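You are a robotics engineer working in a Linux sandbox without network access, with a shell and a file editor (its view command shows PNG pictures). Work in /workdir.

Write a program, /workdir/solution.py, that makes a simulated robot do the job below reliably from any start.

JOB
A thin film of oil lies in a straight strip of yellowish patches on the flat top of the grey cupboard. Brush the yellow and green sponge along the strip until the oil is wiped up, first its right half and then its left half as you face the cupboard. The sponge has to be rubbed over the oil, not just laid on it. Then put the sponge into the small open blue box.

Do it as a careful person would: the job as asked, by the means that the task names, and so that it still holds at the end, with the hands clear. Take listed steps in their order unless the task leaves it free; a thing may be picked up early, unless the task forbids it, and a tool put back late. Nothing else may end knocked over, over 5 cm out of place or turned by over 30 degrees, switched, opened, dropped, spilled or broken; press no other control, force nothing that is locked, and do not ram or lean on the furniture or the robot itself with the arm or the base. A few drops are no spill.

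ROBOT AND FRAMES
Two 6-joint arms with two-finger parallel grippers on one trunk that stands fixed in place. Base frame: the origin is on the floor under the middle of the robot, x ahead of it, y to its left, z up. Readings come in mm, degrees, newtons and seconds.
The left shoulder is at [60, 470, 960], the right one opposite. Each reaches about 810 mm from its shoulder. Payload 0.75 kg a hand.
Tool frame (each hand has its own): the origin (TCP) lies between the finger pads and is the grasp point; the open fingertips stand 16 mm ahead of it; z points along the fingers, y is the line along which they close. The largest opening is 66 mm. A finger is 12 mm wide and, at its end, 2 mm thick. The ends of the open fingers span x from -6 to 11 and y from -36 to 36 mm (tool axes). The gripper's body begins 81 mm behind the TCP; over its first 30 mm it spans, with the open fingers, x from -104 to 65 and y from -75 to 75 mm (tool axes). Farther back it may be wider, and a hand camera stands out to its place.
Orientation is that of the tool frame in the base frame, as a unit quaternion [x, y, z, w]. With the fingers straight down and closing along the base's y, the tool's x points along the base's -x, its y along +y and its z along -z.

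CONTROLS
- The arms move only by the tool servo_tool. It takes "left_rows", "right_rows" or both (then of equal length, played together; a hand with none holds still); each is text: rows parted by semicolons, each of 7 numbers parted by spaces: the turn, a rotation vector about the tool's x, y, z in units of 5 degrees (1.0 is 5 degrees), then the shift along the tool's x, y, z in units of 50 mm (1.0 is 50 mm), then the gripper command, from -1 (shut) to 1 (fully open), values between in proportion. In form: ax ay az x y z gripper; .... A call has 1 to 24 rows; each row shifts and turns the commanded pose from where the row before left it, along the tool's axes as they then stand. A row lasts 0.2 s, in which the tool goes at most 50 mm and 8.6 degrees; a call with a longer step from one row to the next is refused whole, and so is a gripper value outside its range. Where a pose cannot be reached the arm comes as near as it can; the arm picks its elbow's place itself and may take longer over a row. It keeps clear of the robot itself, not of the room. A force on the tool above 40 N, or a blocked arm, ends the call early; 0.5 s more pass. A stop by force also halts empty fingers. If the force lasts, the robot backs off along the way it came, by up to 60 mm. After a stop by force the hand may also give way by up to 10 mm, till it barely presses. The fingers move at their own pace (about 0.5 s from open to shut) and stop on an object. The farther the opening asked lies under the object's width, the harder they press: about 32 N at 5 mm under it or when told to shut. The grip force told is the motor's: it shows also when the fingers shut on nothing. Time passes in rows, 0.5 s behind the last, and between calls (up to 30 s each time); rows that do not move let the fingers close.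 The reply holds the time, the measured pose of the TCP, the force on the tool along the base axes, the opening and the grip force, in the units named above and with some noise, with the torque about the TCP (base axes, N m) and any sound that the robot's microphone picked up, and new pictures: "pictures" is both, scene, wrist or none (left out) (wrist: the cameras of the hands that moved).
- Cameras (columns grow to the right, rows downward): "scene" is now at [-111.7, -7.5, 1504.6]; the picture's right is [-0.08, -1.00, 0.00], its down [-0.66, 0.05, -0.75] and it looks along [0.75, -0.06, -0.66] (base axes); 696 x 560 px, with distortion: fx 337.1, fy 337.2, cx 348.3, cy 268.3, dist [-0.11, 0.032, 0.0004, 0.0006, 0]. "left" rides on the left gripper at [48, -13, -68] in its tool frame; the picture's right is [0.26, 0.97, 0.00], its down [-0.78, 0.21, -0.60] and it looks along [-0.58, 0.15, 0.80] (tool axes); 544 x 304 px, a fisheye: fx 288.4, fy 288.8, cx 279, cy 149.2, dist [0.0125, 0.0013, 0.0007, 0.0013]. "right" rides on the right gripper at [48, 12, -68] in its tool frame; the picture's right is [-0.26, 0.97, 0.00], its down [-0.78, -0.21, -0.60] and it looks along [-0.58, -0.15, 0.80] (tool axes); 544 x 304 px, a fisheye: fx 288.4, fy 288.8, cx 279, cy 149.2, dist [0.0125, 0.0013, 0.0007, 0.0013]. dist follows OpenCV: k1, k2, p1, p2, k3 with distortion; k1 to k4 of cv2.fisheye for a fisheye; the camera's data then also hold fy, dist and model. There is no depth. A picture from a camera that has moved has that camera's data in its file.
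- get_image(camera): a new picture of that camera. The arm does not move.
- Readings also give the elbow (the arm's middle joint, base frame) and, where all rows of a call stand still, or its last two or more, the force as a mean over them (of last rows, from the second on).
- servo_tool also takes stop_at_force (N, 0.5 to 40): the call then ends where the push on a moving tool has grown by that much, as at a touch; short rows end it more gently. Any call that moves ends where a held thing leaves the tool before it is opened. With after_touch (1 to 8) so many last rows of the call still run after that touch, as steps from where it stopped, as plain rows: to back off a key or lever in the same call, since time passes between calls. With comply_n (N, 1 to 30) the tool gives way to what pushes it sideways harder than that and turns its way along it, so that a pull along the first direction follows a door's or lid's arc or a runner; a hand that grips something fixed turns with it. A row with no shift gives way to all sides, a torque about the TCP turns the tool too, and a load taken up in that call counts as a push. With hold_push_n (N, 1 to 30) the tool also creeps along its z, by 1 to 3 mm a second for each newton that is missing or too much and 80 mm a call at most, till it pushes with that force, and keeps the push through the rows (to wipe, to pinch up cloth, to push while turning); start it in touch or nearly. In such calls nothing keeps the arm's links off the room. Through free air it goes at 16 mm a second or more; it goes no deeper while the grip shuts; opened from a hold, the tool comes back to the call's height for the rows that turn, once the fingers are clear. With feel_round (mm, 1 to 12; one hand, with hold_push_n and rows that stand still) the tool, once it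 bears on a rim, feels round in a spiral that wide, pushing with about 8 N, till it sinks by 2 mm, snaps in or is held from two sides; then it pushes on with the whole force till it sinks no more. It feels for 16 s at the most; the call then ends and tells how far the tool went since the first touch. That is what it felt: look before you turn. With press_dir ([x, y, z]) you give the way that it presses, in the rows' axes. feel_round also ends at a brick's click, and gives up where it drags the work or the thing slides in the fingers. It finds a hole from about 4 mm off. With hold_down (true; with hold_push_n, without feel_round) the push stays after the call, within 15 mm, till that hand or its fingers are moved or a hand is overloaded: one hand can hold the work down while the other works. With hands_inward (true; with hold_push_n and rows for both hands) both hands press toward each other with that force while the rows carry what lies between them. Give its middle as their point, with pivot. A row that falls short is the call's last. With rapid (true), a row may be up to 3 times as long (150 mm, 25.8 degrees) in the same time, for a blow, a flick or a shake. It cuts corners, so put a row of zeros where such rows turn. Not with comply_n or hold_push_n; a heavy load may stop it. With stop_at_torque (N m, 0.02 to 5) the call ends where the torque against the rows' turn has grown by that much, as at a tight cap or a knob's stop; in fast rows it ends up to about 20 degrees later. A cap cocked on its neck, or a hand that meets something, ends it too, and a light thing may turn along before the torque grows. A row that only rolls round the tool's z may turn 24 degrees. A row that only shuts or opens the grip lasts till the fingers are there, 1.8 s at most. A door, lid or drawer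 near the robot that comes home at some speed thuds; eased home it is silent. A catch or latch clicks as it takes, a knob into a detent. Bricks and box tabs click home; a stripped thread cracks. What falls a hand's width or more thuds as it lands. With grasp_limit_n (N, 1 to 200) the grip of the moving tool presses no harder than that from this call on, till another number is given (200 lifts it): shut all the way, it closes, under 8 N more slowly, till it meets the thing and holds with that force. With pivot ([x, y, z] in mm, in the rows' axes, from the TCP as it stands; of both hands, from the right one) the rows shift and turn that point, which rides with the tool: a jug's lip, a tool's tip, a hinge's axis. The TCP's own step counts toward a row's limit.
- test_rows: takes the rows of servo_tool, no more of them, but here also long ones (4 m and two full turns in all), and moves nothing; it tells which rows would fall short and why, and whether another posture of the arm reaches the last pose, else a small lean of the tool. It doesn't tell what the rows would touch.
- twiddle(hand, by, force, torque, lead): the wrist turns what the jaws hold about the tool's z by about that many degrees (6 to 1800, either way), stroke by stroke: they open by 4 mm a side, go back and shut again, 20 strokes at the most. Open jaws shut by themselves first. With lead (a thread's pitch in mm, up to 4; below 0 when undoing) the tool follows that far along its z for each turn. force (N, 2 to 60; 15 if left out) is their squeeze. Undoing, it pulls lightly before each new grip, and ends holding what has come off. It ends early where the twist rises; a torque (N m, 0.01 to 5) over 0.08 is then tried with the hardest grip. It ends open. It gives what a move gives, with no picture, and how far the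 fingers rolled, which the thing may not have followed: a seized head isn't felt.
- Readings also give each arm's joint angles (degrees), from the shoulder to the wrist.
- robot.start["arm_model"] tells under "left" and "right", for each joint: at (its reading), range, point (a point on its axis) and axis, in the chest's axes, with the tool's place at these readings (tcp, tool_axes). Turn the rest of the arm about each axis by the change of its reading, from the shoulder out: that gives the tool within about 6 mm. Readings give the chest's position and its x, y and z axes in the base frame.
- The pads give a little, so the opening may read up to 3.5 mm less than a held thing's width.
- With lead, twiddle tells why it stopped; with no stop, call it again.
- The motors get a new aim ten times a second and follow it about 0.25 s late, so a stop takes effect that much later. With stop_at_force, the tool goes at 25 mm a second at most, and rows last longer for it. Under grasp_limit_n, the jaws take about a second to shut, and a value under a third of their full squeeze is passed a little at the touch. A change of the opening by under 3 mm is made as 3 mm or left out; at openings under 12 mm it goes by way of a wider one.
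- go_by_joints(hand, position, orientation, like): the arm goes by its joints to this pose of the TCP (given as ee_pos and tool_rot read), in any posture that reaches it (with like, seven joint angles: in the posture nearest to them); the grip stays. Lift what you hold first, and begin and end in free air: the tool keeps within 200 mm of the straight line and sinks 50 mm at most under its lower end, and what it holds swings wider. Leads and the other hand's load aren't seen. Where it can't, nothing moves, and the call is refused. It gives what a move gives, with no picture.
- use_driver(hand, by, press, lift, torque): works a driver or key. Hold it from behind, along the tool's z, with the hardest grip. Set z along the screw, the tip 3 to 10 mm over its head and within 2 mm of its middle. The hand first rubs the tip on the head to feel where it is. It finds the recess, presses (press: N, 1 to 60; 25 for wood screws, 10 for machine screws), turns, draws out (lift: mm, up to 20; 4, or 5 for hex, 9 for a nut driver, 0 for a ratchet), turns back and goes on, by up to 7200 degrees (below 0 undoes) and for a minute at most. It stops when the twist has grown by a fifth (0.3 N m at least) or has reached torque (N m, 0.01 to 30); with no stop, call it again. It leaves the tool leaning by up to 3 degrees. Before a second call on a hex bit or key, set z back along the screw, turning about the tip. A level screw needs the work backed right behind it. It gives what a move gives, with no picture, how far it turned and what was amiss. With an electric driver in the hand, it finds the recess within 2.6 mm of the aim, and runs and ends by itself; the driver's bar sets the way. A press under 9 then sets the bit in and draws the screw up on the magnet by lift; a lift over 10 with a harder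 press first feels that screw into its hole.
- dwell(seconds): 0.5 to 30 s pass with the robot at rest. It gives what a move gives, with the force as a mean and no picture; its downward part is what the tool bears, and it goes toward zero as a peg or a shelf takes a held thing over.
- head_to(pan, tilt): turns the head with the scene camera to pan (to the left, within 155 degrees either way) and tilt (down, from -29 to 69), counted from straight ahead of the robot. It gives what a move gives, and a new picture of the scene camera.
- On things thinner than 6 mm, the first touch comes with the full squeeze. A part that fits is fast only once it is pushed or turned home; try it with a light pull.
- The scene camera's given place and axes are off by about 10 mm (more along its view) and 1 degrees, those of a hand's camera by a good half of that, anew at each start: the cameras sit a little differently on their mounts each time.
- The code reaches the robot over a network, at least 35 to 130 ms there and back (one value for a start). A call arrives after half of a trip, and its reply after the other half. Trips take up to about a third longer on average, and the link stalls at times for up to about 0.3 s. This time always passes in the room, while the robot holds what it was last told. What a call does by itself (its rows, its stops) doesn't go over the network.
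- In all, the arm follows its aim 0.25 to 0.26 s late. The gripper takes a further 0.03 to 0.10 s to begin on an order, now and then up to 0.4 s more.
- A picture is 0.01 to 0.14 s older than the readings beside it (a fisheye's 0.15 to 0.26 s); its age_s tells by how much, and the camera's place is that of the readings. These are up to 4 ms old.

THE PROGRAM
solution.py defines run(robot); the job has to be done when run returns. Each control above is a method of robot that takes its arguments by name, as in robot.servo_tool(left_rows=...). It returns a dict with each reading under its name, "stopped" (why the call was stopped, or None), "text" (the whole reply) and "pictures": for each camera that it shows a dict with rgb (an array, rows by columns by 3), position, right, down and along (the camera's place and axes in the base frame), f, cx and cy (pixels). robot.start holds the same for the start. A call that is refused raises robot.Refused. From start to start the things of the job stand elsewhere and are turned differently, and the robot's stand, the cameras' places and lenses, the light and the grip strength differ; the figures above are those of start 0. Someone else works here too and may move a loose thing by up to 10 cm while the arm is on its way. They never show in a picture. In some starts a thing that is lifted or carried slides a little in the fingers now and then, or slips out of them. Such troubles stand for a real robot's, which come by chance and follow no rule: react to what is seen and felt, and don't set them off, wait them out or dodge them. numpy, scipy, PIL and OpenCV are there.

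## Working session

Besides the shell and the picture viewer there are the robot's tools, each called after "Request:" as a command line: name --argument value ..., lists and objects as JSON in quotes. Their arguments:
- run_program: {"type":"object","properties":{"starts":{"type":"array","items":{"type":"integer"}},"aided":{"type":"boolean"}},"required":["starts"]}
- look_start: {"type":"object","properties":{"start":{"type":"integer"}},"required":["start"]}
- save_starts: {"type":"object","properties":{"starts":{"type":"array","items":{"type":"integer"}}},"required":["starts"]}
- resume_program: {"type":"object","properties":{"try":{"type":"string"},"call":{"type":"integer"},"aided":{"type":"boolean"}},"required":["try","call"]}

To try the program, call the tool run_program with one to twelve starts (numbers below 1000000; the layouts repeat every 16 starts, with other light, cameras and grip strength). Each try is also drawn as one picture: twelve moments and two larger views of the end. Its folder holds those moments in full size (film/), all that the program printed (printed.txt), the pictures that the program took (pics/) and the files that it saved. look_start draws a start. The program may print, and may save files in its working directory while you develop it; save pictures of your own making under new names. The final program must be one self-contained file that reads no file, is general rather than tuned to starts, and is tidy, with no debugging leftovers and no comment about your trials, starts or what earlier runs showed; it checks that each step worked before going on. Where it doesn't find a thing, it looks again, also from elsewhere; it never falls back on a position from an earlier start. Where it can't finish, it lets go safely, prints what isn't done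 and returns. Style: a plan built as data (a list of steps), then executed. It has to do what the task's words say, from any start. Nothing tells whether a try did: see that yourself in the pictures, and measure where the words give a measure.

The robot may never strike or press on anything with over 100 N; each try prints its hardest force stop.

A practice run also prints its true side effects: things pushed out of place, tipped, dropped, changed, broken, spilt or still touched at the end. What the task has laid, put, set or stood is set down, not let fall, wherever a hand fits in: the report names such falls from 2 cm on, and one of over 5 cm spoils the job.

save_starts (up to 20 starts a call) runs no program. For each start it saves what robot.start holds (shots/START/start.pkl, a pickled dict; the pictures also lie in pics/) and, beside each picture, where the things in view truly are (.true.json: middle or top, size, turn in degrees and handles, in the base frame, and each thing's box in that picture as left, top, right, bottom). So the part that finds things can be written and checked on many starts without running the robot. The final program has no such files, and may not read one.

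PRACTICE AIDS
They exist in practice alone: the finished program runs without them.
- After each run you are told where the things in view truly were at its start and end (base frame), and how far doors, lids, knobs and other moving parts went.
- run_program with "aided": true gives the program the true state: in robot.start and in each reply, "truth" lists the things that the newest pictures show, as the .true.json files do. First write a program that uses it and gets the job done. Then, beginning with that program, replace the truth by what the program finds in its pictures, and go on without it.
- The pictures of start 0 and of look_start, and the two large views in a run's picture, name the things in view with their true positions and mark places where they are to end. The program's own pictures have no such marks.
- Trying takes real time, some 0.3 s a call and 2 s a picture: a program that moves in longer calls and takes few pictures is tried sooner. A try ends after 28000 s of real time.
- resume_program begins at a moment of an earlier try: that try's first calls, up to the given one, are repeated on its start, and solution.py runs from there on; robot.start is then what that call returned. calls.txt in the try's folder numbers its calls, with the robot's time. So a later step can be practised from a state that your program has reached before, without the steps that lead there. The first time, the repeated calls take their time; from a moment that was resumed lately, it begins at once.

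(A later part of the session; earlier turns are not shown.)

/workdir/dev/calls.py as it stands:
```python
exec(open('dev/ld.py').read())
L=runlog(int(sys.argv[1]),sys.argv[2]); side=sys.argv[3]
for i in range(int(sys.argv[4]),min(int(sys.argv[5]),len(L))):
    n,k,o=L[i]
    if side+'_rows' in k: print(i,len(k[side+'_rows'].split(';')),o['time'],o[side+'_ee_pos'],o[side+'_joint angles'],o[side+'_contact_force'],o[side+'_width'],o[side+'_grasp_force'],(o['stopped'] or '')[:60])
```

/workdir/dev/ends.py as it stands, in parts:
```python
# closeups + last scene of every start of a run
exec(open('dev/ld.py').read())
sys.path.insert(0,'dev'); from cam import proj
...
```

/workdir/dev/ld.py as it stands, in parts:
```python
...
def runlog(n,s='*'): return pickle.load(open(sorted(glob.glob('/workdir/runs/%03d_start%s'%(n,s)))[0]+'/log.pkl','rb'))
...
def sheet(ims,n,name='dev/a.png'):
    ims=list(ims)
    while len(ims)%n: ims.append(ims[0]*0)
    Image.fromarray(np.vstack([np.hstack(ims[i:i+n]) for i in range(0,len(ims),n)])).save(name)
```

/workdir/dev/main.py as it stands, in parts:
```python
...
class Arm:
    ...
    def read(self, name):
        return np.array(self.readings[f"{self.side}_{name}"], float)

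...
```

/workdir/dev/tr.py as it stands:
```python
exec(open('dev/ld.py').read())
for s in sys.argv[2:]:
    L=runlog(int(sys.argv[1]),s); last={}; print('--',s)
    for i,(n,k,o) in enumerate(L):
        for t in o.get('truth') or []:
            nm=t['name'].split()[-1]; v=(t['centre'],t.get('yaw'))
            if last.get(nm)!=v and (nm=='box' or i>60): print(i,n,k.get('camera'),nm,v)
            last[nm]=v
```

Request:
run_program --starts '[10,12,101,102,103,104,105,106,107,108,109,110]' --aided true

```text
start 10: the program ran to its end; ended at 201 s after 85 calls; force stops 0; side effects: none; picture: runs/015_start10/film.png
truly, at the start (base frame, mm): sponge middle [535.0, -201.0, 916.0]; sample box middle [619.0, 274.0, 940.0], turned -137.0 degrees
truly, at the end (base frame, mm): sponge middle [618.0, 270.0, 936.0]; sample box middle [608.0, 270.0, 940.0], turned -136.0 degrees
   STOP 31 stopped in row 2 (right hand): the held thing left the tool; the commanded pose is now the 0.0 9.1
Done: the oil is wiped up and the sponge is in the box.

start 12: the program ran to its end; ended at 131 s after 59 calls; force stops 3, the hardest at 40 N; side effects: none; picture: runs/015_start12/film.png
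truly, at the start (base frame, mm): sponge middle [402.0, -245.0, 916.0]; sample box middle [499.0, 415.0, 940.0], turned -104.0 degrees
truly, at the end (base frame, mm): sponge middle [412.0, -23.0, 916.0]; sample box middle [499.0, 415.0, 940.0], turned -104.0 degrees
   STOP 31 stopped in row 3 (right hand): the held thing left the tool; the commanded pose is now the 0.1 12.4
   STOP 39 stopped in row 12 (right hand): the force on the tool passed its limit at 40 N (the readin 0.1 10.1
Setback in 'wipe the right half of the strip': stopped in row 12 (right hand): the force on the tool passed its limit at 40 N (the readings are from after the stop); the commanded pose is now the measured one
   STOP 44 stopped in row 12 (right hand): the force on the tool passed its limit at 40 N (the readin 0.1 9.8
Setback in 'wipe the right half of the strip': stopped in row 12 (right hand): the force on the tool passed its limit at 40 N (the readings are from after the stop); the commanded pose is now the measured one
   STOP 50 stopped in row 7 (right hand): the force on the tool passed its limit at 40 N (the reading 0.1 9.2
Setback in 'wipe the right half of the strip': stopped in row 7 (right hand): the force on the tool passed its limit at 40 N (the readings are from after the stop); the commanded pose is now the measured one
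Not done: wipe the right half of the strip; pass the sponge to the left hand; wipe the left half of the strip; put the sponge into the box and take the hands away

start 101: the program ran to its end; ended at 199 s after 86 calls; force stops 0; side effects: none; picture: runs/015_start101/film.png
truly, at the start (base frame, mm): sponge middle [370.0, -142.0, 916.0]; sample box middle [470.0, 331.0, 940.0], turned -88.0 degrees
truly, at the end (base frame, mm): sponge middle [471.0, 331.0, 936.0]; sample box middle [473.0, 330.0, 940.0], turned -88.0 degrees
   STOP 32 stopped in row 2 (right hand): the held thing left the tool; the commanded pose is now the 0.0 9.9
   STOP 53 stopped in row 3 (left hand): the held thing left the tool; the commanded pose is now the  10.5 9.1
Done: the oil is wiped up and the sponge is in the box.

start 102: the program ran to its end; ended at 194 s after 83 calls; force stops 0; side effects: none; picture: runs/015_start102/film.png
truly, at the start (base frame, mm): sponge middle [509.0, -274.0, 916.0]; sample box middle [496.0, 347.0, 940.0], turned -99.0 degrees
truly, at the end (base frame, mm): sponge middle [502.0, 345.0, 936.0]; sample box middle [497.0, 346.0, 940.0], turned -99.0 degrees
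   STOP 30 stopped in row 2 (right hand): the held thing left the tool; the commanded pose is now the 0.0 9.3
   STOP 32 stopped in row 6 (right hand): the held thing left the tool; the commanded pose is now the 0.0 8.8
Done: the oil is wiped up and the sponge is in the box.

start 103: the program ran to its end; ended at 200 s after 84 calls; force stops 0; side effects: none; picture: runs/015_start103/film.png
truly, at the start (base frame, mm): sponge middle [495.0, -297.0, 916.0]; sample box middle [580.0, 324.0, 940.0], turned 136.0 degrees
truly, at the end (base frame, mm): sponge middle [578.0, 321.0, 936.0]; sample box middle [582.0, 325.0, 940.0], turned 136.0 degrees
   STOP 31 stopped in row 2 (right hand): the held thing left the tool; the commanded pose is now the 0.0 13.1
Done: the oil is wiped up and the sponge is in the box.

start 104: the program ran to its end; ended at 209 s after 86 calls; force stops 0; side effects: none; picture: runs/015_start104/film.png
truly, at the start (base frame, mm): sponge middle [396.0, -167.0, 916.0]; sample box middle [583.0, 242.0, 940.0], turned 118.0 degrees
truly, at the end (base frame, mm): sponge middle [572.0, 240.0, 936.0]; sample box middle [586.0, 241.0, 940.0], turned 118.0 degrees
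   STOP 32 stopped in row 2 (right hand): the held thing left the tool; the commanded pose is now the 0.1 9.4
Done: the oil is wiped up and the sponge is in the box.

start 105: the program ran to its end; ended at 195 s after 82 calls; force stops 0; side effects: none; picture: runs/015_start105/film.png
truly, at the start (base frame, mm): sponge middle [422.0, -240.0, 916.0]; sample box middle [408.0, 276.0, 940.0], turned -97.0 degrees
truly, at the end (base frame, mm): sponge middle [415.0, 274.0, 936.0]; sample box middle [408.0, 276.0, 940.0], turned -97.0 degrees
Done: the oil is wiped up and the sponge is in the box.

start 106: the program ran to its end; ended at 193 s after 82 calls; force stops 0; side effects: none; picture: runs/015_start106/film.png
truly, at the start (base frame, mm): sponge middle [535.0, -201.0, 916.0]; sample box middle [619.0, 274.0, 940.0], turned -137.0 degrees
truly, at the end (base frame, mm): sponge middle [618.0, 266.0, 936.0]; sample box middle [613.0, 261.0, 940.0], turned -141.0 degrees
Done: the oil is wiped up and the sponge is in the box.

start 107: the program ran to its end; ended at 207 s after 85 calls; force stops 1, the hardest at 40 N; side effects: none; picture: runs/015_start107/film.png
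truly, at the start (base frame, mm): sponge middle [523.0, -118.0, 916.0]; sample box middle [641.0, 233.0, 940.0], turned 91.0 degrees
truly, at the end (base frame, mm): sponge middle [651.0, 229.0, 936.0]; sample box middle [641.0, 233.0, 940.0], turned 91.0 degrees
   STOP 31 stopped in row 2 (right hand): the held thing left the tool; the commanded pose is now the 0.1 9.9
   STOP 40 stopped in row 13 (right hand): the force on the tool passed its limit at 40 N (the readin 0.0 10.6
   STOP 52 stopped in row 4 (left hand): the held thing left the tool; the commanded pose is now the  22.7 10.3
Done: the oil is wiped up and the sponge is in the box.

start 108: the program ran to its end; ended at 159 s after 66 calls; force stops 7, the hardest at 40 N; side effects: none; picture: runs/015_start108/film.png
truly, at the start (base frame, mm): sponge middle [402.0, -245.0, 916.0]; sample box middle [499.0, 415.0, 940.0], turned -104.0 degrees
truly, at the end (base frame, mm): sponge middle [409.0, -22.0, 916.0]; sample box middle [499.0, 415.0, 940.0], turned -104.0 degrees
   STOP 38 stopped in row 17 (right hand): the force on the tool passed its limit at 40 N (the readin 0.0 9.2
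   STOP 40 stopped in row 4 (right hand): the force on the tool passed its limit at 40 N (the reading 0.1 8.9
Setback in 'wipe the right half of the strip': stopped in row 4 (right hand): the force on the tool passed its limit at 40 N (the readings are from after the stop); the commanded pose is now the measured one
   STOP 45 stopped in row 17 (right hand): the force on the tool passed its limit at 40 N (the readin 0.1 8.9
   STOP 47 stopped in row 4 (right hand): the force on the tool passed its limit at 40 N (the reading 0.1 9.2
Setback in 'wipe the right half of the strip': stopped in row 4 (right hand): the force on the tool passed its limit at 40 N (the readings are from after the stop); the commanded pose is now the measured one
   STOP 52 stopped in row 16 (right hand): the force on the tool passed its limit at 40 N (the readin 0.1 9.4
   STOP 54 stopped in row 6 (right hand): the force on the tool passed its limit at 40 N (the reading 0.1 8.7
   STOP 56 stopped in row 3 (right hand): the force on the tool passed its limit at 40 N (the reading 0.1 9.4
Setback in 'wipe the right half of the strip': stopped in row 3 (right hand): the force on the tool passed its limit at 40 N (the readings are from after the stop); the commanded pose is now the measured one
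Not done: wipe the right half of the strip; pass the sponge to the left hand; wipe the left half of the strip; put the sponge into the box and take the hands away

start 109: the program ran to its end; ended at 187 s after 82 calls; force stops 0; side effects: none; picture: runs/015_start109/film.png
truly, at the start (base frame, mm): sponge middle [506.0, -90.0, 916.0]; sample box middle [598.0, 317.0, 940.0], turned -24.0 degrees
truly, at the end (base frame, mm): sponge middle [590.0, 320.0, 936.0]; sample box middle [594.0, 317.0, 940.0], turned -25.0 degrees
   STOP 30 stopped in row 3 (right hand): the held thing left the tool; the commanded pose is now the 0.1 8.0
Done: the oil is wiped up and the sponge is in the box.

start 110: the program ran to its end; ended at 192 s after 84 calls; force stops 0; side effects: none; picture: runs/015_start110/film.png
truly, at the start (base frame, mm): sponge middle [495.0, -190.0, 916.0]; sample box middle [486.0, 256.0, 940.0], turned -79.0 degrees
truly, at the end (base frame, mm): sponge middle [495.0, 270.0, 936.0]; sample box middle [485.0, 267.0, 940.0], turned -77.0 degrees
   STOP 31 stopped in row 2 (right hand): the held thing left the tool; the commanded pose is now the 0.1 8.7
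Done: the oil is wiped up and the sponge is in the box.
```

```bash
cd /workdir; for s in 12 108; do echo "--- $s"; cat runs/015_start$s/debug.txt | grep -v -E "down|seat|close sp|>>"; python3 dev/calls.py 15 $s right 31 60; done; python3 dev/calls.py 15 107 right 31 46;  python3 dev/sheet.py 15/12 all 28:60
```

```text
--- 12
[0] == find the box and the oil
[5] found box box40 [522.3 434.8 940. ] hd -13.4 mis 0.20 ERR [23.3 19.8  0. ]
[7] close box40 [500.6 414.4 941. ] hd -13.4 mis 0.49 ERR [ 1.6 -0.6  1. ] tip [-71.8 -12.4 102.6] slant [-0.   2.  -0.3]
[8] shows box 2738 2612 0
[8] aligned [ 2.4  3.6  3.1 -0.5  0.4 -0.2] 901.04 None
[10] found box box40 [501.1 414.7 941. ] hd -13.1 mis 0.20 ERR [ 2.1 -0.3  1. ]
[11] found oil [[413, 32], [415, 80], [412, 130], [413, 180]]
[11] == pick up the sponge
[12] found sponge sponge15 [ 404.7 -240.7  916.5] hd -9.0 mis 0.26 ERR [2.7 4.3 0.5]
[16] shows sponge 1090 681 0
[16] aligned [ 4.2  5.  -5.6 -0.7  0.6  0.1] 899.87 [[409, 28], [410, 77], [408, 127], [410, 178]]
[33] == wipe the right half of the strip
[36] shows box 2807 2627 0
[36] stroke [([413.0, -36.0, 914.0], [403.0, -36.0, 914.0], 0.0), ([416.0, 61.0, 914.0], [406.0, 61.0, 914.0], 0.0)] 0.00
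[39] == wipe the right half of the strip
[41] shows box 2807 2631 0
[41] stroke [([413.0, -36.0, 914.0], [403.0, -36.0, 914.0], 0.0), ([416.0, 61.0, 914.0], [406.0, 61.0, 914.0], 0.0)] 0.00
[44] == wipe the right half of the strip
[46] shows box 2807 2629 0
[46] stroke [([413.0, -36.0, 914.0], [403.0, -36.0, 914.0], 0.0), ([416.0, 61.0, 914.0], [406.0, 61.0, 914.0], 0.0)] 0.00
[50] stroke [([413.0, -36.0, 914.0], [403.0, -36.0, 914.0], 0.0), ([416.0, 61.0, 914.0], [406.0, 61.0, 914.0], 0.0)] 0.00
[58] closeup
31 5 35.8 [385.1, -240.2, 919.3] [48.3, 3.7, 0.0, 120.5, -40.9, 43.7, -92.7] [-2.5, -5.2, -1.0] 29.2 12.4 stopped in row 3 (right hand): the held thing left the tool;
32 3 37.5 [386.7, -239.3, 918.1] [48.1, 4.0, 0.0, 120.3, -40.7, 43.2, -92.7] [-4.3, -5.1, 5.1] 37.1 7.0 
33 7 39.4 [385.4, -240.8, 957.2] [48.1, 0.1, 0.0, 116.4, -35.5, 50.0, -100.0] [0.3, -0.3, -10.3] 36.0 8.6 
34 24 45.0 [393.3, -88.1, 1027.4] [47.7, 14.7, 0.0, 79.6, 3.2, 63.9, 50.8] [-11.8, -13.1, -6.5] 36.0 8.2 
35 14 48.4 [383.0, -5.9, 1068.0] [47.5, 23.6, 0.0, 62.5, 24.3, 67.9, 134.3] [-13.5, -14.4, -7.8] 36.0 8.7 
37 8 55.2 [413.9, -37.5, 945.3] [42.2, 26.9, 0.0, 80.7, 31.8, 51.6, 117.3] [2.6, 1.9, 5.9] 36.0 8.4 
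38 24 60.7 [403.2, -2.1, 925.7] [45.9, 30.6, 0.0, 79.2, 33.2, 46.5, 118.3] [12.8, 15.3, 3.0] 36.4 9.2 
39 24 63.6 [426.9, 11.6, 923.1] [45.5, 36.0, 0.0, 69.7, 29.7, 50.1, 122.7] [13.9, 12.7, 6.1] 36.4 10.1 stopped in row 12 (right hand): the force on the tool passed
40 9 66.0 [383.3, -7.4, 1063.8] [47.5, 24.1, 0.0, 62.1, 23.5, 68.7, 134.7] [-0.2, -0.9, -8.5] 36.0 8.0 
42 9 73.4 [412.8, -34.9, 942.1] [42.5, 27.2, 0.0, 80.9, 31.9, 50.9, 117.4] [0.9, 1.8, 5.5] 36.0 8.4 
43 24 78.9 [404.6, -11.3, 926.1] [45.0, 29.7, 0.0, 80.7, 33.7, 46.6, 116.9] [12.8, 15.5, 1.7] 36.4 9.5 
44 24 81.8 [426.9, 15.8, 923.0] [45.8, 36.8, 0.0, 68.3, 29.2, 50.6, 123.4] [12.9, 12.7, 5.2] 36.4 9.8 stopped in row 12 (right hand): the force on the tool passed
45 9 84.1 [383.3, -7.3, 1063.4] [47.5, 23.8, 0.0, 62.7, 23.7, 68.1, 134.5] [3.0, 2.9, -6.3] 36.0 8.5 
47 9 89.8 [411.8, -36.0, 940.9] [42.5, 27.0, 0.0, 81.6, 32.4, 50.4, 117.1] [1.7, 2.5, 5.5] 36.0 8.5 
48 24 95.2 [403.7, -13.3, 926.1] [45.0, 29.3, 0.0, 81.0, 33.1, 46.8, 117.6] [13.0, 15.4, 2.1] 36.4 9.1 
49 24 100.6 [402.5, -13.1, 922.8] [45.2, 29.5, 0.0, 81.2, 33.0, 46.6, 117.2] [12.1, 16.5, 6.0] 36.4 9.5 
50 24 102.5 [413.4, -22.1, 922.7] [43.5, 30.4, 0.0, 79.5, 32.7, 49.3, 116.8] [8.0, 7.7, 3.0] 36.4 9.2 stopped in row 7 (right hand): the force on the tool passed 
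51 5 108.1 [410.5, -38.2, 937.2] [42.4, 27.0, 0.0, 82.1, 32.5, 50.5, 116.8] [16.0, 14.1, -0.2] 36.4 7.7 
52 5 109.7 [416.0, -36.2, 923.5] [42.1, 28.4, 0.0, 83.0, 34.2, 47.8, 114.3] [1.6, 0.3, 11.5] 36.7 9.7 
53 5 111.5 [419.0, -37.2, 922.1] [41.7, 28.6, 0.0, 83.1, 34.8, 47.3, 114.1] [7.2, 2.5, 11.0] 65.5 0.0 
54 5 113.0 [419.1, -37.3, 922.0] [41.7, 28.6, 0.0, 83.1, 34.9, 47.2, 114.1] [6.4, 3.2, 11.2] 65.5 0.2 
55 11 115.8 [414.5, -47.9, 972.7] [41.2, 24.2, 0.0, 79.7, 31.0, 55.4, 118.6] [-0.5, 0.7, -7.7] 65.9 0.1 
56 20 120.5 [296.7, -468.6, 1156.5] [-0.2, -20.2, 0.0, 91.9, 0.6, 108.5, 0.1] [7.9, 0.4, 5.9] 65.9 0.1 
57 22 125.5 [338.6, 12.7, 981.8] [60.5, 31.4, 0.0, 60.6, -1.3, 73.4, 2.0] [-10.2, -18.1, -4.2] 65.9 0.1 
59 23 130.7 [301.0, -468.7, 1152.9] [0.0, -19.7, 0.0, 92.2, 0.5, 107.5, -0.1] [10.4, 0.6, 6.3] 65.9 0.1 
--- 108
[0] == find the box and the oil
[5] found box box40 [515.6 419.1 940. ] hd -14.2 mis 0.21 ERR [16.6  4.1  0. ]
[7] close box40 [500.  413.7 940.4] hd -14.2 mis 0.55 ERR [ 1.  -1.3  0.4] tip [-73.9 -26.4 106.4] slant [-0.1  1.9  0.6]
[8] shows box 4142 3907 0
[8] aligned [-0.1  2.7  0.2 -0.4 -0.  -0.2] 900.43 None
[10] found box box40 [500.2 413.7 940.4] hd 166.2 mis 0.21 ERR [ 1.2 -1.3  0.4]
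[11] found oil [[408, 27], [410, 76], [408, 127], [409, 178]]
[11] == pick up the sponge
[12] found sponge sponge15 [ 399.8 -249.6  915.9] hd -9.4 mis 0.30 ERR [-2.2 -4.6 -0.1]
[16] shows sponge 1629 1327 0
[16] aligned [-0.9  3.4  3.6 -0.5 -0.1 -0. ] 899.66 [[407, 28], [409, 77], [407, 128], [408, 179]]
[32] == wipe the right half of the strip
[35] shows box 4310 4015 0
[35] stroke [([412.0, -36.0, 914.0], [402.0, -35.0, 914.0], 0.0), ([414.0, 62.0, 914.0], [404.0, 62.0, 914.0], 0.0)] 0.00
[40] == wipe the right half of the strip
[42] shows box 4280 4009 0
[42] stroke [([412.0, -36.0, 914.0], [402.0, -35.0, 914.0], 0.0), ([414.0, 62.0, 914.0], [404.0, 62.0, 914.0], 0.0)] 0.00
[47] == wipe the right half of the strip
[49] shows box 4310 4006 0
[49] stroke [([412.0, -36.0, 914.0], [402.0, -35.0, 914.0], 0.0), ([414.0, 62.0, 914.0], [404.0, 62.0, 914.0], 0.0)] 0.00
[56] stroke [([412.0, -36.0, 914.0], [402.0, -35.0, 914.0], 0.0), ([414.0, 62.0, 914.0], [404.0, 62.0, 914.0], 0.0)] 0.00
[65] closeup
31 5 38.7 [385.5, -239.2, 919.4] [48.6, 4.2, 0.0, 119.7, -40.6, 44.8, -90.6] [5.3, 5.5, 0.1] 37.2 8.6 
32 7 40.7 [386.0, -238.4, 963.4] [48.5, 0.4, 0.0, 114.8, -35.1, 52.1, -98.7] [1.2, 0.3, -10.5] 37.0 7.9 
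33 24 46.3 [393.6, -88.0, 1016.2] [47.9, 15.2, 0.0, 80.8, 2.8, 62.8, 52.2] [-12.1, -12.7, -6.7] 37.0 8.4 
34 14 49.8 [381.8, -6.2, 1067.3] [47.4, 23.6, 0.0, 62.6, 24.5, 68.2, 133.8] [-15.3, -15.1, -7.8] 37.0 8.1 
36 8 57.2 [411.3, -35.1, 943.6] [42.4, 26.9, 0.0, 81.2, 32.8, 51.0, 116.4] [0.7, 1.0, 5.8] 37.0 8.0 
37 24 62.8 [401.8, 18.3, 926.2] [47.6, 33.7, 0.0, 73.6, 31.1, 48.4, 122.2] [12.8, 16.6, 2.9] 37.3 9.0 
38 24 66.8 [427.4, 35.6, 923.5] [47.2, 40.3, 0.0, 62.0, 27.8, 52.7, 126.0] [14.4, 14.9, 6.1] 37.4 9.2 stopped in row 17 (right hand): the force on the tool passed
39 24 72.4 [417.4, 9.7, 922.2] [45.8, 34.9, 0.0, 72.1, 31.0, 49.5, 121.1] [-11.7, -17.7, 6.8] 37.5 9.6 
40 24 73.7 [420.0, 22.8, 923.2] [46.7, 37.0, 0.0, 68.1, 29.7, 50.6, 123.3] [14.2, 13.4, 6.4] 37.3 8.9 stopped in row 4 (right hand): the force on the tool passed 
41 9 76.1 [382.8, -6.4, 1063.9] [47.5, 24.1, 0.0, 62.3, 24.0, 68.5, 134.3] [0.0, -0.8, -8.3] 37.0 7.5 
43 9 82.0 [410.5, -34.2, 941.8] [42.6, 27.3, 0.0, 80.8, 32.4, 51.3, 116.9] [1.9, 2.7, 6.4] 37.0 8.4 
44 24 87.4 [401.5, 16.7, 926.2] [47.5, 33.1, 0.0, 74.6, 31.6, 47.6, 121.3] [13.9, 18.2, 3.3] 37.3 8.3 
45 24 91.3 [427.1, 29.2, 923.4] [46.7, 39.2, 0.0, 64.0, 28.6, 52.3, 124.9] [14.0, 14.6, 6.7] 37.4 8.9 stopped in row 17 (right hand): the force on the tool passed
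46 24 96.7 [417.3, 9.1, 922.1] [45.9, 34.7, 0.0, 72.2, 30.4, 49.4, 121.5] [-11.6, -16.8, 7.3] 37.5 9.5 
47 24 98.0 [420.6, 27.1, 923.3] [46.9, 37.9, 0.0, 66.5, 29.5, 51.2, 123.8] [13.6, 12.6, 6.5] 37.4 9.2 stopped in row 4 (right hand): the force on the tool passed 
48 9 100.4 [383.2, -5.9, 1063.3] [47.5, 24.1, 0.0, 62.4, 24.0, 68.3, 134.3] [5.0, 4.6, -5.1] 37.0 7.9 
50 9 106.5 [410.2, -36.4, 942.5] [42.4, 26.9, 0.0, 81.3, 32.7, 51.4, 116.5] [2.3, 2.3, 5.4] 37.0 8.0 
51 24 112.0 [401.4, 18.1, 926.2] [47.6, 33.6, 0.0, 73.8, 31.3, 48.2, 121.9] [13.3, 16.7, 3.2] 37.3 9.4 
52 24 115.8 [426.8, 23.5, 923.5] [46.3, 38.2, 0.0, 65.8, 29.0, 51.7, 124.0] [13.5, 14.1, 6.6] 37.4 9.4 stopped in row 16 (right hand): the force on the tool passed
53 24 121.2 [416.6, 0.2, 922.1] [45.3, 33.4, 0.0, 74.5, 31.1, 49.0, 120.4] [-12.0, -17.1, 7.2] 37.5 9.9 
54 24 122.9 [422.3, 33.6, 923.4] [47.3, 39.1, 0.0, 64.4, 28.9, 51.6, 125.0] [15.0, 15.1, 5.3] 37.4 8.7 stopped in row 6 (right hand): the force on the tool passed 
55 24 128.3 [416.4, 9.7, 922.0] [45.9, 34.7, 0.0, 72.2, 30.7, 49.6, 121.3] [-10.8, -17.5, 5.7] 37.5 9.7 
56 24 129.4 [419.6, 21.7, 923.2] [46.5, 37.0, 0.0, 68.1, 30.1, 51.0, 122.6] [14.7, 13.2, 6.1] 37.4 9.4 stopped in row 3 (right hand): the force on the tool passed 
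57 7 134.8 [409.4, -37.8, 938.0] [42.6, 27.0, 0.0, 81.9, 32.1, 50.9, 117.1] [15.5, 15.7, -1.4] 37.0 7.8 
58 6 136.6 [413.8, -33.7, 923.6] [42.3, 28.5, 0.0, 83.0, 35.1, 47.7, 113.7] [1.1, 1.1, 12.0] 37.5 9.7 
59 5 138.4 [416.8, -34.7, 922.1] [42.0, 28.7, 0.0, 83.0, 35.2, 47.2, 113.9] [3.1, 0.4, 10.1] 65.0 0.2 
31 5 40.0 [509.7, -104.9, 920.2] [49.2, 37.2, 0.0, 68.0, -35.2, 62.3, -100.0] [-7.5, -9.3, -2.0] 34.3 9.9 stopped in row 2 (right hand): the held thing left the tool;
32 4 41.5 [510.1, -104.8, 920.4] [49.2, 37.3, 0.0, 67.9, -35.2, 62.2, -100.1] [-2.9, -2.9, 5.3] 34.3 9.8 
33 7 43.5 [510.0, -106.0, 961.3] [49.1, 35.5, 0.0, 63.0, -33.4, 68.2, -104.7] [-0.9, -1.4, -9.7] 34.0 9.6 
34 24 49.0 [487.2, -64.9, 1016.6] [40.3, 30.5, 0.0, 58.3, 10.3, 66.3, 40.2] [5.1, 4.6, -4.9] 34.0 9.0 
35 14 52.5 [486.2, -49.5, 1080.8] [35.2, 27.3, 0.0, 58.3, 33.3, 63.3, 117.2] [-3.2, -0.4, -9.3] 34.0 9.2 
37 10 61.8 [510.8, -80.5, 942.3] [31.5, 38.1, 0.0, 62.1, 32.6, 63.6, 112.2] [-1.3, 1.0, 3.6] 34.0 9.6 
38 24 67.3 [503.8, -50.3, 924.3] [34.9, 39.6, 0.0, 63.3, 32.7, 57.0, 115.4] [17.4, 15.5, 2.2] 34.3 9.7 
39 24 72.8 [502.9, -57.1, 921.3] [34.4, 38.9, 0.0, 65.0, 33.1, 56.6, 114.5] [16.6, 15.6, 3.5] 34.5 10.0 
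40 24 76.0 [529.6, -15.5, 920.5] [37.9, 46.8, 0.0, 50.6, 25.2, 55.6, 133.5] [20.8, 15.0, 6.7] 34.5 10.6 stopped in row 13 (right hand): the force on the tool passed
41 24 81.5 [519.0, 2.5, 921.1] [40.2, 47.5, 0.0, 49.1, 23.3, 55.1, 136.5] [-19.6, -19.6, 3.7] 34.5 10.5 
42 20 86.2 [498.4, -75.9, 945.5] [32.7, 36.9, 0.0, 63.2, 31.7, 64.2, 113.6] [1.4, 1.7, -9.2] 34.0 8.7 
43 8 88.4 [486.5, -49.7, 1080.1] [35.1, 27.3, 0.0, 58.4, 33.4, 63.2, 117.1] [-1.6, -1.1, -9.4] 34.0 9.4 
45 15 92.3 [436.8, -6.6, 1062.9] [40.2, 23.5, 0.0, 71.9, 45.6, 51.3, 39.6] [18.5, 14.7, 3.4] 34.0 9.6 
```

View /workdir/dev/a.png

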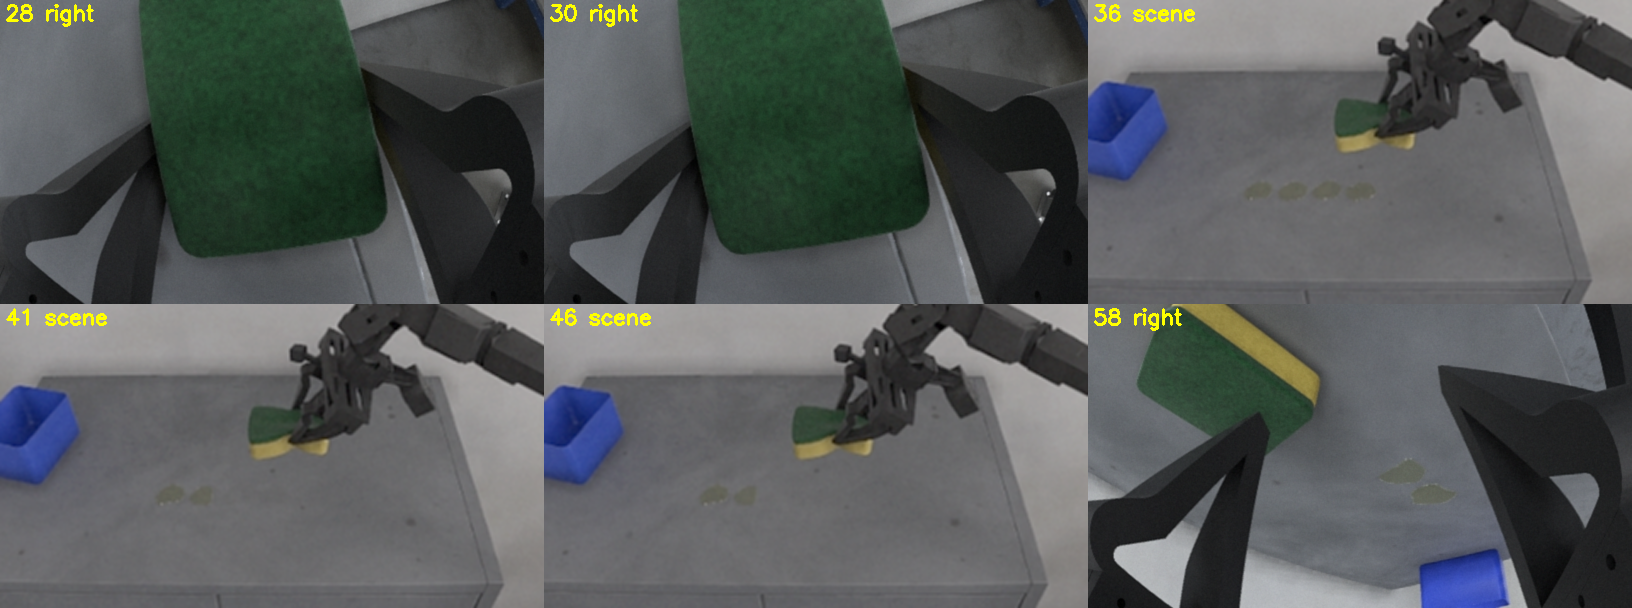

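```bash
cd /workdir; python3 dev/tr.py 15 10 106 110 | awk '$1=="--"||$1>=66||$4=="box"'; for s in 10 106 110; do grep -E "box|way|handover" runs/015_start$s/debug.txt; python3 dev/calls.py 15 $s left 66 80; done
```

```text
-- 10
0 start None box ([619.0, 274.0, 940.0], -137.0)
66 servo_tool None sponge ([424.0, -7.0, 1092.0], None)
69 head_to None sponge ([424.0, -7.0, 1093.0], None)
71 servo_tool None sponge ([626.0, 273.0, 1035.0], None)
72 servo_tool None sponge ([622.0, 271.0, 1041.0], None)
74 servo_tool None sponge ([623.0, 268.0, 1006.0], None)
75 servo_tool None sponge ([622.0, 268.0, 983.0], None)
76 servo_tool None sponge ([620.0, 268.0, 957.0], None)
77 servo_tool None sponge ([624.0, 268.0, 943.0], None)
77 servo_tool None box ([621.0, 274.0, 940.0], -137.0)
78 servo_tool None sponge ([624.0, 269.0, 945.0], None)
78 servo_tool None box ([615.0, 267.0, 947.0], -138.0)
79 servo_tool None sponge ([618.0, 270.0, 936.0], None)
79 servo_tool None box ([608.0, 270.0, 940.0], -136.0)
-- 106
0 start None box ([619.0, 274.0, 940.0], -137.0)
68 servo_tool None sponge ([617.0, 268.0, 1031.0], None)
69 servo_tool None sponge ([621.0, 269.0, 1031.0], None)
71 servo_tool None sponge ([619.0, 268.0, 998.0], None)
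72 servo_tool None sponge ([618.0, 265.0, 969.0], None)
73 servo_tool None sponge ([619.0, 269.0, 949.0], None)
74 servo_tool None sponge ([621.0, 268.0, 935.0], None)
74 servo_tool None box ([621.0, 271.0, 940.0], -137.0)
75 servo_tool None sponge ([619.0, 265.0, 937.0], None)
75 servo_tool None box ([615.0, 262.0, 940.0], -140.0)
76 servo_tool None sponge ([618.0, 266.0, 936.0], None)
76 servo_tool None box ([613.0, 261.0, 940.0], -141.0)
-- 110
0 start None box ([486.0, 256.0, 940.0], -79.0)
59 servo_tool None box ([486.0, 257.0, 940.0], -79.0)
62 servo_tool None box ([485.0, 258.0, 940.0], -80.0)
68 servo_tool None sponge ([495.0, 268.0, 1050.0], None)
69 servo_tool None sponge ([496.0, 268.0, 1049.0], None)
70 servo_tool None sponge ([496.0, 267.0, 1047.0], None)
72 servo_tool None sponge ([496.0, 267.0, 1015.0], None)
73 servo_tool None sponge ([492.0, 267.0, 985.0], None)
74 servo_tool None sponge ([498.0, 266.0, 965.0], None)
74 servo_tool None box ([490.0, 259.0, 940.0], -81.0)
75 servo_tool None sponge ([490.0, 268.0, 940.0], None)
75 servo_tool None box ([484.0, 259.0, 940.0], -80.0)
76 servo_tool None sponge ([495.0, 270.0, 936.0], None)
76 servo_tool None box ([485.0, 267.0, 940.0], -77.0)
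[0] == find the box and the oil
[6] found box box40 [591.1 280.2 940. ] hd 133.1 mis 0.28 ERR [-27.9   6.2   0. ]
[8] close box40 [619.6 275.8 941.7] hd 133.1 mis 0.55 ERR [0.6 1.8 1.7] tip [ 90.5  78.5 102.6] slant [ 7.6 -1.4  1.9]
[9] shows box 3167 2696 0
[11] found box box40 [620.6 276.5 941.7] hd 133.4 mis 0.22 ERR [1.6 2.5 1.7]
[35] shows box 3163 2898 0
[46] handover [13.2 -6.8 11.7] [-6.7 11.7  8.1] 1.19
[48] handover [-14.8  -4.2   2.4] [ 2.2 -3.7 -6.7] 1.95
[50] handover [ 6.8  7.3 -4. ] [-8.3  3.2  1.7] 1.62
[56] shows box 3163 1332 0
[67] == put the sponge into the box and take the hands away
[70] found box box40 [622.2 276.6 940.3] hd 134.3 mis 0.54 ERR [3.2 2.6 0.3]
[70] way 2.42 (180, 42, 0, 4, 8)
[73] shows box 3863 3430 0
[81] found box box40 [610.7 272.9 940.3] hd 134.6 mis 0.24 ERR [2.7 2.9 0.3]
[82] >> Done: the oil is wiped up and the sponge is in the box.
66 8 165.8 [404.7, 23.5, 1104.2] [56.4, 22.7, 0.0, 55.8, -12.2, 71.8, 8.3] [4.0, -4.7, -4.4] 15.2 9.7 
71 16 173.8 [605.4, 294.5, 1056.1] [14.7, 24.8, 0.0, 60.8, 9.8, 66.6, -36.4] [6.4, -1.8, 6.7] 15.2 9.8 
72 2 174.8 [601.4, 293.3, 1061.2] [15.2, 23.6, 0.0, 61.8, 8.9, 66.1, -35.5] [23.7, -5.5, 7.6] 15.2 9.5 
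74 7 176.9 [602.8, 290.9, 1026.0] [15.4, 24.2, 0.0, 67.5, 9.6, 60.3, -37.1] [4.7, -2.3, 7.4] 15.2 9.9 
75 5 178.4 [602.7, 291.3, 1003.7] [15.3, 24.7, 0.0, 71.1, 10.2, 56.7, -37.7] [3.5, -2.1, 7.3] 15.2 9.4 
76 6 180.2 [601.0, 292.2, 977.7] [15.2, 25.1, 0.0, 75.4, 10.7, 52.1, -38.7] [3.9, -0.8, 6.7] 15.2 9.7 
77 5 182.3 [605.7, 293.0, 962.9] [15.0, 25.8, 0.0, 77.5, 11.6, 48.0, -39.9] [13.2, -4.3, 14.0] 15.4 7.7 
78 5 184.1 [605.6, 292.9, 966.4] [14.9, 25.5, 0.0, 77.5, 11.8, 47.9, -39.4] [8.0, -1.4, 12.8] 40.0 0.1 
79 15 187.7 [601.8, 290.8, 1050.1] [15.5, 25.1, 0.0, 61.1, 8.6, 67.2, -36.7] [-21.8, 6.8, -8.8] 40.5 0.1 
[0] == find the box and the oil
[6] found box box40 [569.2 251.1 940. ] hd 130.5 mis 0.50 ERR [-49.8 -22.9   0. ]
[8] close box40 [618.8 270.6 939.8] hd 130.5 mis 0.66 ERR [-0.2 -3.4 -0.2] tip [ 93.6 106.8 101.6] slant [ 7.  -0.7  4.7]
[9] shows box 2371 1638 0
[11] found box box40 [621.  270.6 939.8] hd 134.4 mis 0.28 ERR [ 2.  -3.4 -0.2]
[34] shows box 2197 1968 0
[45] handover [16.3 -1.4 14.3] [-8.7  0.7  3. ] 1.31
[47] handover [-7.1 -5.9  5.1] [ 3.7  3.  -5.2] 1.62
[49] handover [-2.5  9.7 -0.4] [0.3 2.2 6.6] 1.86
[55] shows box 2197 1391 0
[66] == put the sponge into the box and take the hands away
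[67] found box box40 [621.3 271.8 939.3] hd 133.0 mis 0.33 ERR [ 2.3 -2.2 -0.7]
[67] way 6.54 (180, 42, 0, 4, 4)
[70] shows box 2212 1805 0
[78] found box box40 [614.5 259.  939.3] hd 129.7 mis 0.31 ERR [ 1.5 -2.  -0.7]
[79] >> Done: the oil is wiped up and the sponge is in the box.
68 15 164.8 [604.8, 281.4, 1059.4] [12.9, 26.7, 0.0, 58.0, 19.3, 69.3, -44.2] [-19.4, 3.9, -6.6] 15.8 8.9 
69 2 165.9 [607.8, 282.3, 1059.3] [12.9, 27.4, 0.0, 56.8, 18.8, 69.8, -43.6] [-23.6, 6.3, -10.3] 15.8 8.7 
71 7 168.0 [607.7, 279.8, 1027.8] [13.3, 31.4, 0.0, 54.8, 18.0, 73.0, -42.2] [-15.3, 4.7, -3.9] 15.8 8.0 
72 6 169.8 [608.2, 277.9, 998.7] [13.3, 31.9, 0.0, 59.3, 19.0, 68.7, -44.2] [5.3, -1.0, 5.6] 15.8 8.8 
73 5 171.4 [610.1, 281.4, 979.2] [13.1, 32.5, 0.0, 62.1, 19.1, 65.8, -45.1] [4.5, -0.8, 6.7] 15.8 8.7 
74 5 173.1 [610.2, 280.5, 960.3] [13.2, 32.6, 0.0, 65.6, 19.6, 61.7, -46.2] [5.8, -0.9, 9.3] 15.8 9.4 
75 5 174.9 [610.1, 279.4, 957.1] [13.4, 32.8, 0.0, 65.9, 19.4, 61.2, -46.2] [4.9, -0.2, 6.2] 40.0 0.6 
76 17 178.9 [606.3, 282.2, 1060.4] [12.8, 27.0, 0.0, 57.3, 19.5, 69.8, -44.2] [21.7, -4.8, 6.2] 40.0 0.0 
77 17 182.9 [298.1, 468.2, 1156.4] [0.2, -20.1, 0.0, 91.9, 0.3, 108.2, -0.1] [11.1, -1.6, 8.0] 40.0 0.0 
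[0] == find the box and the oil
[6] found box box40 [501.6 274.1 940. ] hd 10.7 mis 0.31 ERR [15.6 18.1  0. ]
[8] close box40 [489.4 272.5 942.9] hd 10.7 mis 1.40 ERR [ 3.4 16.5  2.9] tip [-67.7  28.2 101.8] slant [-6.1  2.4  1.3]
[9] shows box 2278 2165 0
[11] found box box40 [489.5 272.5 942.9] hd 11.2 mis 0.30 ERR [ 3.5 16.5  2.9]
[35] shows box 2251 2208 0
[46] handover [ 3.5  2.1 -2.9] [ 3.3 -0.3  2.7] 1.21
[48] handover [-2.  -4.4  1.5] [ 1.7 -1.5 -2.1] 1.50
[50] handover [ 0.1 -1.7  1. ] [-2.  -0.6 -0.2] 1.92
[56] shows box 2251 2211 0
[66] == put the sponge into the box and take the hands away
[67] found box box40 [488.1 273.7 941.7] hd 9.1 mis 0.30 ERR [ 3.1 15.7  1.7]
[67] way 7.02 (180, 42, 0, 0, 4)
[71] shows box 2326 2010 0
[80] found box box40 [487.1 282.9 941.7] hd 12.0 mis 0.32 ERR [ 2.1 15.9  1.7]
[81] >> Done: the oil is wiped up and the sponge is in the box.
68 24 160.4 [499.6, 276.4, 1080.0] [17.3, 23.4, 0.0, 55.1, 15.9, 98.3, -154.3] [-22.1, 5.5, -11.2] 15.6 9.8 
69 2 161.4 [501.2, 276.4, 1078.9] [17.4, 24.1, 0.0, 54.1, 15.6, 98.9, -154.6] [-21.7, 7.9, -11.4] 15.6 8.8 
70 2 162.4 [501.1, 275.3, 1076.8] [17.5, 23.9, 0.0, 54.7, 15.6, 98.4, -154.3] [24.6, -7.7, 8.4] 15.6 9.1 
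72 7 164.5 [504.2, 274.3, 1045.0] [17.8, 28.5, 0.0, 53.3, 14.9, 100.7, -153.7] [-20.4, 7.8, -8.9] 15.6 9.0 
73 6 166.2 [501.3, 273.5, 1013.4] [18.0, 30.2, 0.0, 56.7, 14.7, 99.2, -153.7] [-12.1, 4.1, -3.3] 15.6 8.6 
74 6 168.1 [508.3, 271.9, 993.6] [18.2, 33.8, 0.0, 54.5, 14.1, 99.8, -153.7] [-8.6, 2.6, -0.3] 15.6 9.4 
75 6 169.9 [503.6, 274.3, 964.7] [18.2, 36.3, 0.0, 56.0, 13.9, 100.1, -153.5] [-10.9, 3.5, 0.4] 15.6 8.8 
76 5 171.7 [502.7, 274.5, 962.5] [18.2, 36.6, 0.0, 56.0, 13.9, 100.3, -153.4] [-16.4, 6.8, -3.5] 40.7 0.1 
77 18 175.9 [500.7, 275.6, 1079.3] [17.5, 23.5, 0.0, 54.9, 15.6, 98.1, -154.7] [23.1, -6.8, 8.7] 40.7 0.1 
78 24 181.3 [299.5, 469.0, 1157.6] [0.1, -19.6, 0.0, 91.2, 0.2, 108.6, -0.2] [12.7, -0.7, 7.9] 40.7 0.0 
79 2 182.3 [299.1, 470.7, 1162.6] [0.0, -19.6, 0.0, 90.3, -0.2, 109.1, 0.1] [-8.7, -0.8, -11.7] 40.7 0.0 
```

```bash
cd /workdir; python3 - <<'E'
exec(open('dev/ld.py').read())
ims=[]
for s,ii in ((110,(8,)),(10,(8,)),(106,(8,)),(10,(46,48,50)),(106,(45,47,49)),(110,(46,48,50))):
    L=runlog(15,s)
    for i in ii:
        im=(255*(L[i][2]['pictures']['left']['rgb']/255)**.7).astype(np.uint8); cv2.putText(im,f'{s}/{i}',(5,20),0,.7,(255,255,0),2); ims.append(im)
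sheet(ims,3)
E
grep -h "close box" runs/01[345]_start*/debug.txt
```

```text
[8] close box40 [484.5 259.8 940.2] hd 74.3 mis 0.90 ERR [ 1.5 -2.2  0.2] tip [-23.4  91.3 112.9] slant [2.2 2.6 1.3]
[7] close box40 [646.2 237.8 943.2] hd 1.8 mis 0.50 ERR [5.2 4.8 3.2] tip [-135.    14.2  100.1] slant [ 1.5  2.5 -8.5]
[7] close box40 [487.4 256.7 940.8] hd 12.0 mis 0.37 ERR [1.4 0.7 0.8] tip [-95.   43.7 104.6] slant [ 0.3 -0.1  1.8]
[8] close box40 [476.2 249.9 941.7] hd 128.6 mis 0.73 ERR [5.2 1.9 1.7] tip [ 79.5  43.5 113.4] slant [-0.2 -2.  -4.5]
[8] close box40 [620.  275.  941.7] hd 132.9 mis 0.54 ERR [1.  1.  1.7] tip [ 92.   78.6 102.5] slant [ 7.5 -1.5  2.1]
[7] close box40 [600.8 315.4 941.1] hd 68.2 mis 0.65 ERR [ 2.8 -1.6  1.1] tip [-17.1 105.6 108.3] slant [ 0.  -3.2 -3. ]
[8] close box40 [594.7 285.8 941.1] hd 74.0 mis 0.66 ERR [5.7 0.8 1.1] tip [ -4.1 101.6 106.5] slant [ 1.9 -3.8 -0.2]
[7] close box40 [407.2 319.7 940.5] hd 5.9 mis 0.45 ERR [1.2 2.7 0.5] tip [-112.    35.5  113.2] slant [-1.5  0.1  1.7]
[7] close box40 [446.1 305.3 944.6] hd -27.7 mis 0.79 ERR [ 4.1 -0.7  4.6] tip [-104.9  -47.4  108.1] slant [-1.   1.8 -0.1]
[8] close box40 [429.5 294.7 944.8] hd -10.4 mis 0.51 ERR [ 1.5 -7.3  4.8] tip [-122.4    9.2  108. ] slant [-3.2 -0.7  2.9]
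[7] close box40 [471.9 331.9 943. ] hd 2.4 mis 0.64 ERR [1.9 0.9 3. ] tip [-84.4  -5.9 116. ] slant [-2.9  3.   1.3]
[8] close box40 [499.6 343.7 942.2] hd 171.4 mis 0.60 ERR [ 3.6 -3.3  2.2] tip [ 87.5   2.2 106.5] slant [-0.3  0.5 -1.7]
[8] close box40 [579.4 329.1 940.3] hd 47.6 mis 0.70 ERR [-0.6  5.1  0.3] tip [-64.1  73.5 113. ] slant [ 1.4  2.2 -0.3]
[7] close box40 [584.7 240.2 941.2] hd 27.0 mis 0.78 ERR [ 1.7 -1.8  1.2] tip [-101.6   58.5  110. ] slant [-0.5  2.   2.1]
[8] close box40 [413.1 278.4 941.4] hd 171.7 mis 0.60 ERR [5.1 2.4 1.4] tip [ 90.2   1.8 112.3] slant [-0.9 -3.8  1.2]
[8] close box40 [619.6 275.8 941.7] hd 133.1 mis 0.55 ERR [0.6 1.8 1.7] tip [ 90.5  78.5 102.6] slant [ 7.6 -1.4  1.9]
[7] close box40 [471.  333.1 943. ] hd 3.5 mis 0.46 ERR [1.  2.1 3. ] tip [-134.1    7.1  113.7] slant [-3.   2.6  0.4]
[7] close box40 [499.5 343.2 942.6] hd -9.0 mis 0.54 ERR [ 3.5 -3.8  2.6] tip [-98.4  -3.4  99.3] slant [ 0.2 -0.5 -1.2]
[7] close box40 [577.9 329.1 940.5] hd 47.0 mis 0.86 ERR [-2.1  5.1  0.5] tip [-59.9  45.  105.1] slant [1.3 2.3 0.3]
[8] close box40 [584.2 242.1 940.7] hd 27.9 mis 0.41 ERR [1.2 0.1 0.7] tip [-80.3  67.2 112.2] slant [-0.8  1.9  1.2]
[8] close box40 [413.3 280.2 940.7] hd -7.7 mis 0.96 ERR [5.3 4.2 0.7] tip [-104.8   -9.4  103. ] slant [ 1.   3.6 -0. ]
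[8] close box40 [618.8 270.6 939.8] hd 130.5 mis 0.66 ERR [-0.2 -3.4 -0.2] tip [ 93.6 106.8 101.6] slant [ 7.  -0.7  4.7]
[7] close box40 [644.8 238.  939.7] hd 1.5 mis 1.02 ERR [ 3.8  5.  -0.3] tip [-116.1   46.2   98.7] slant [ 0.9  1.6 -8.4]
[7] close box40 [500.  413.7 940.4] hd -14.2 mis 0.55 ERR [ 1.  -1.3  0.4] tip [-73.9 -26.4 106.4] slant [-0.1  1.9  0.6]
[7] close box40 [592.8 319.4 934.5] hd 67.4 mis 0.99 ERR [-5.2  2.4 -5.5] tip [-45.8  86.3 104.5] slant [-3.7 -1.9 -2.8]
[8] close box40 [489.4 272.5 942.9] hd 10.7 mis 1.40 ERR [ 3.4 16.5  2.9] tip [-67.7  28.2 101.8] slant [-6.1  2.4  1.3]
[7] close box40 [500.6 414.4 941. ] hd -13.4 mis 0.49 ERR [ 1.6 -0.6  1. ] tip [-71.8 -12.4 102.6] slant [-0.   2.  -0.3]
```

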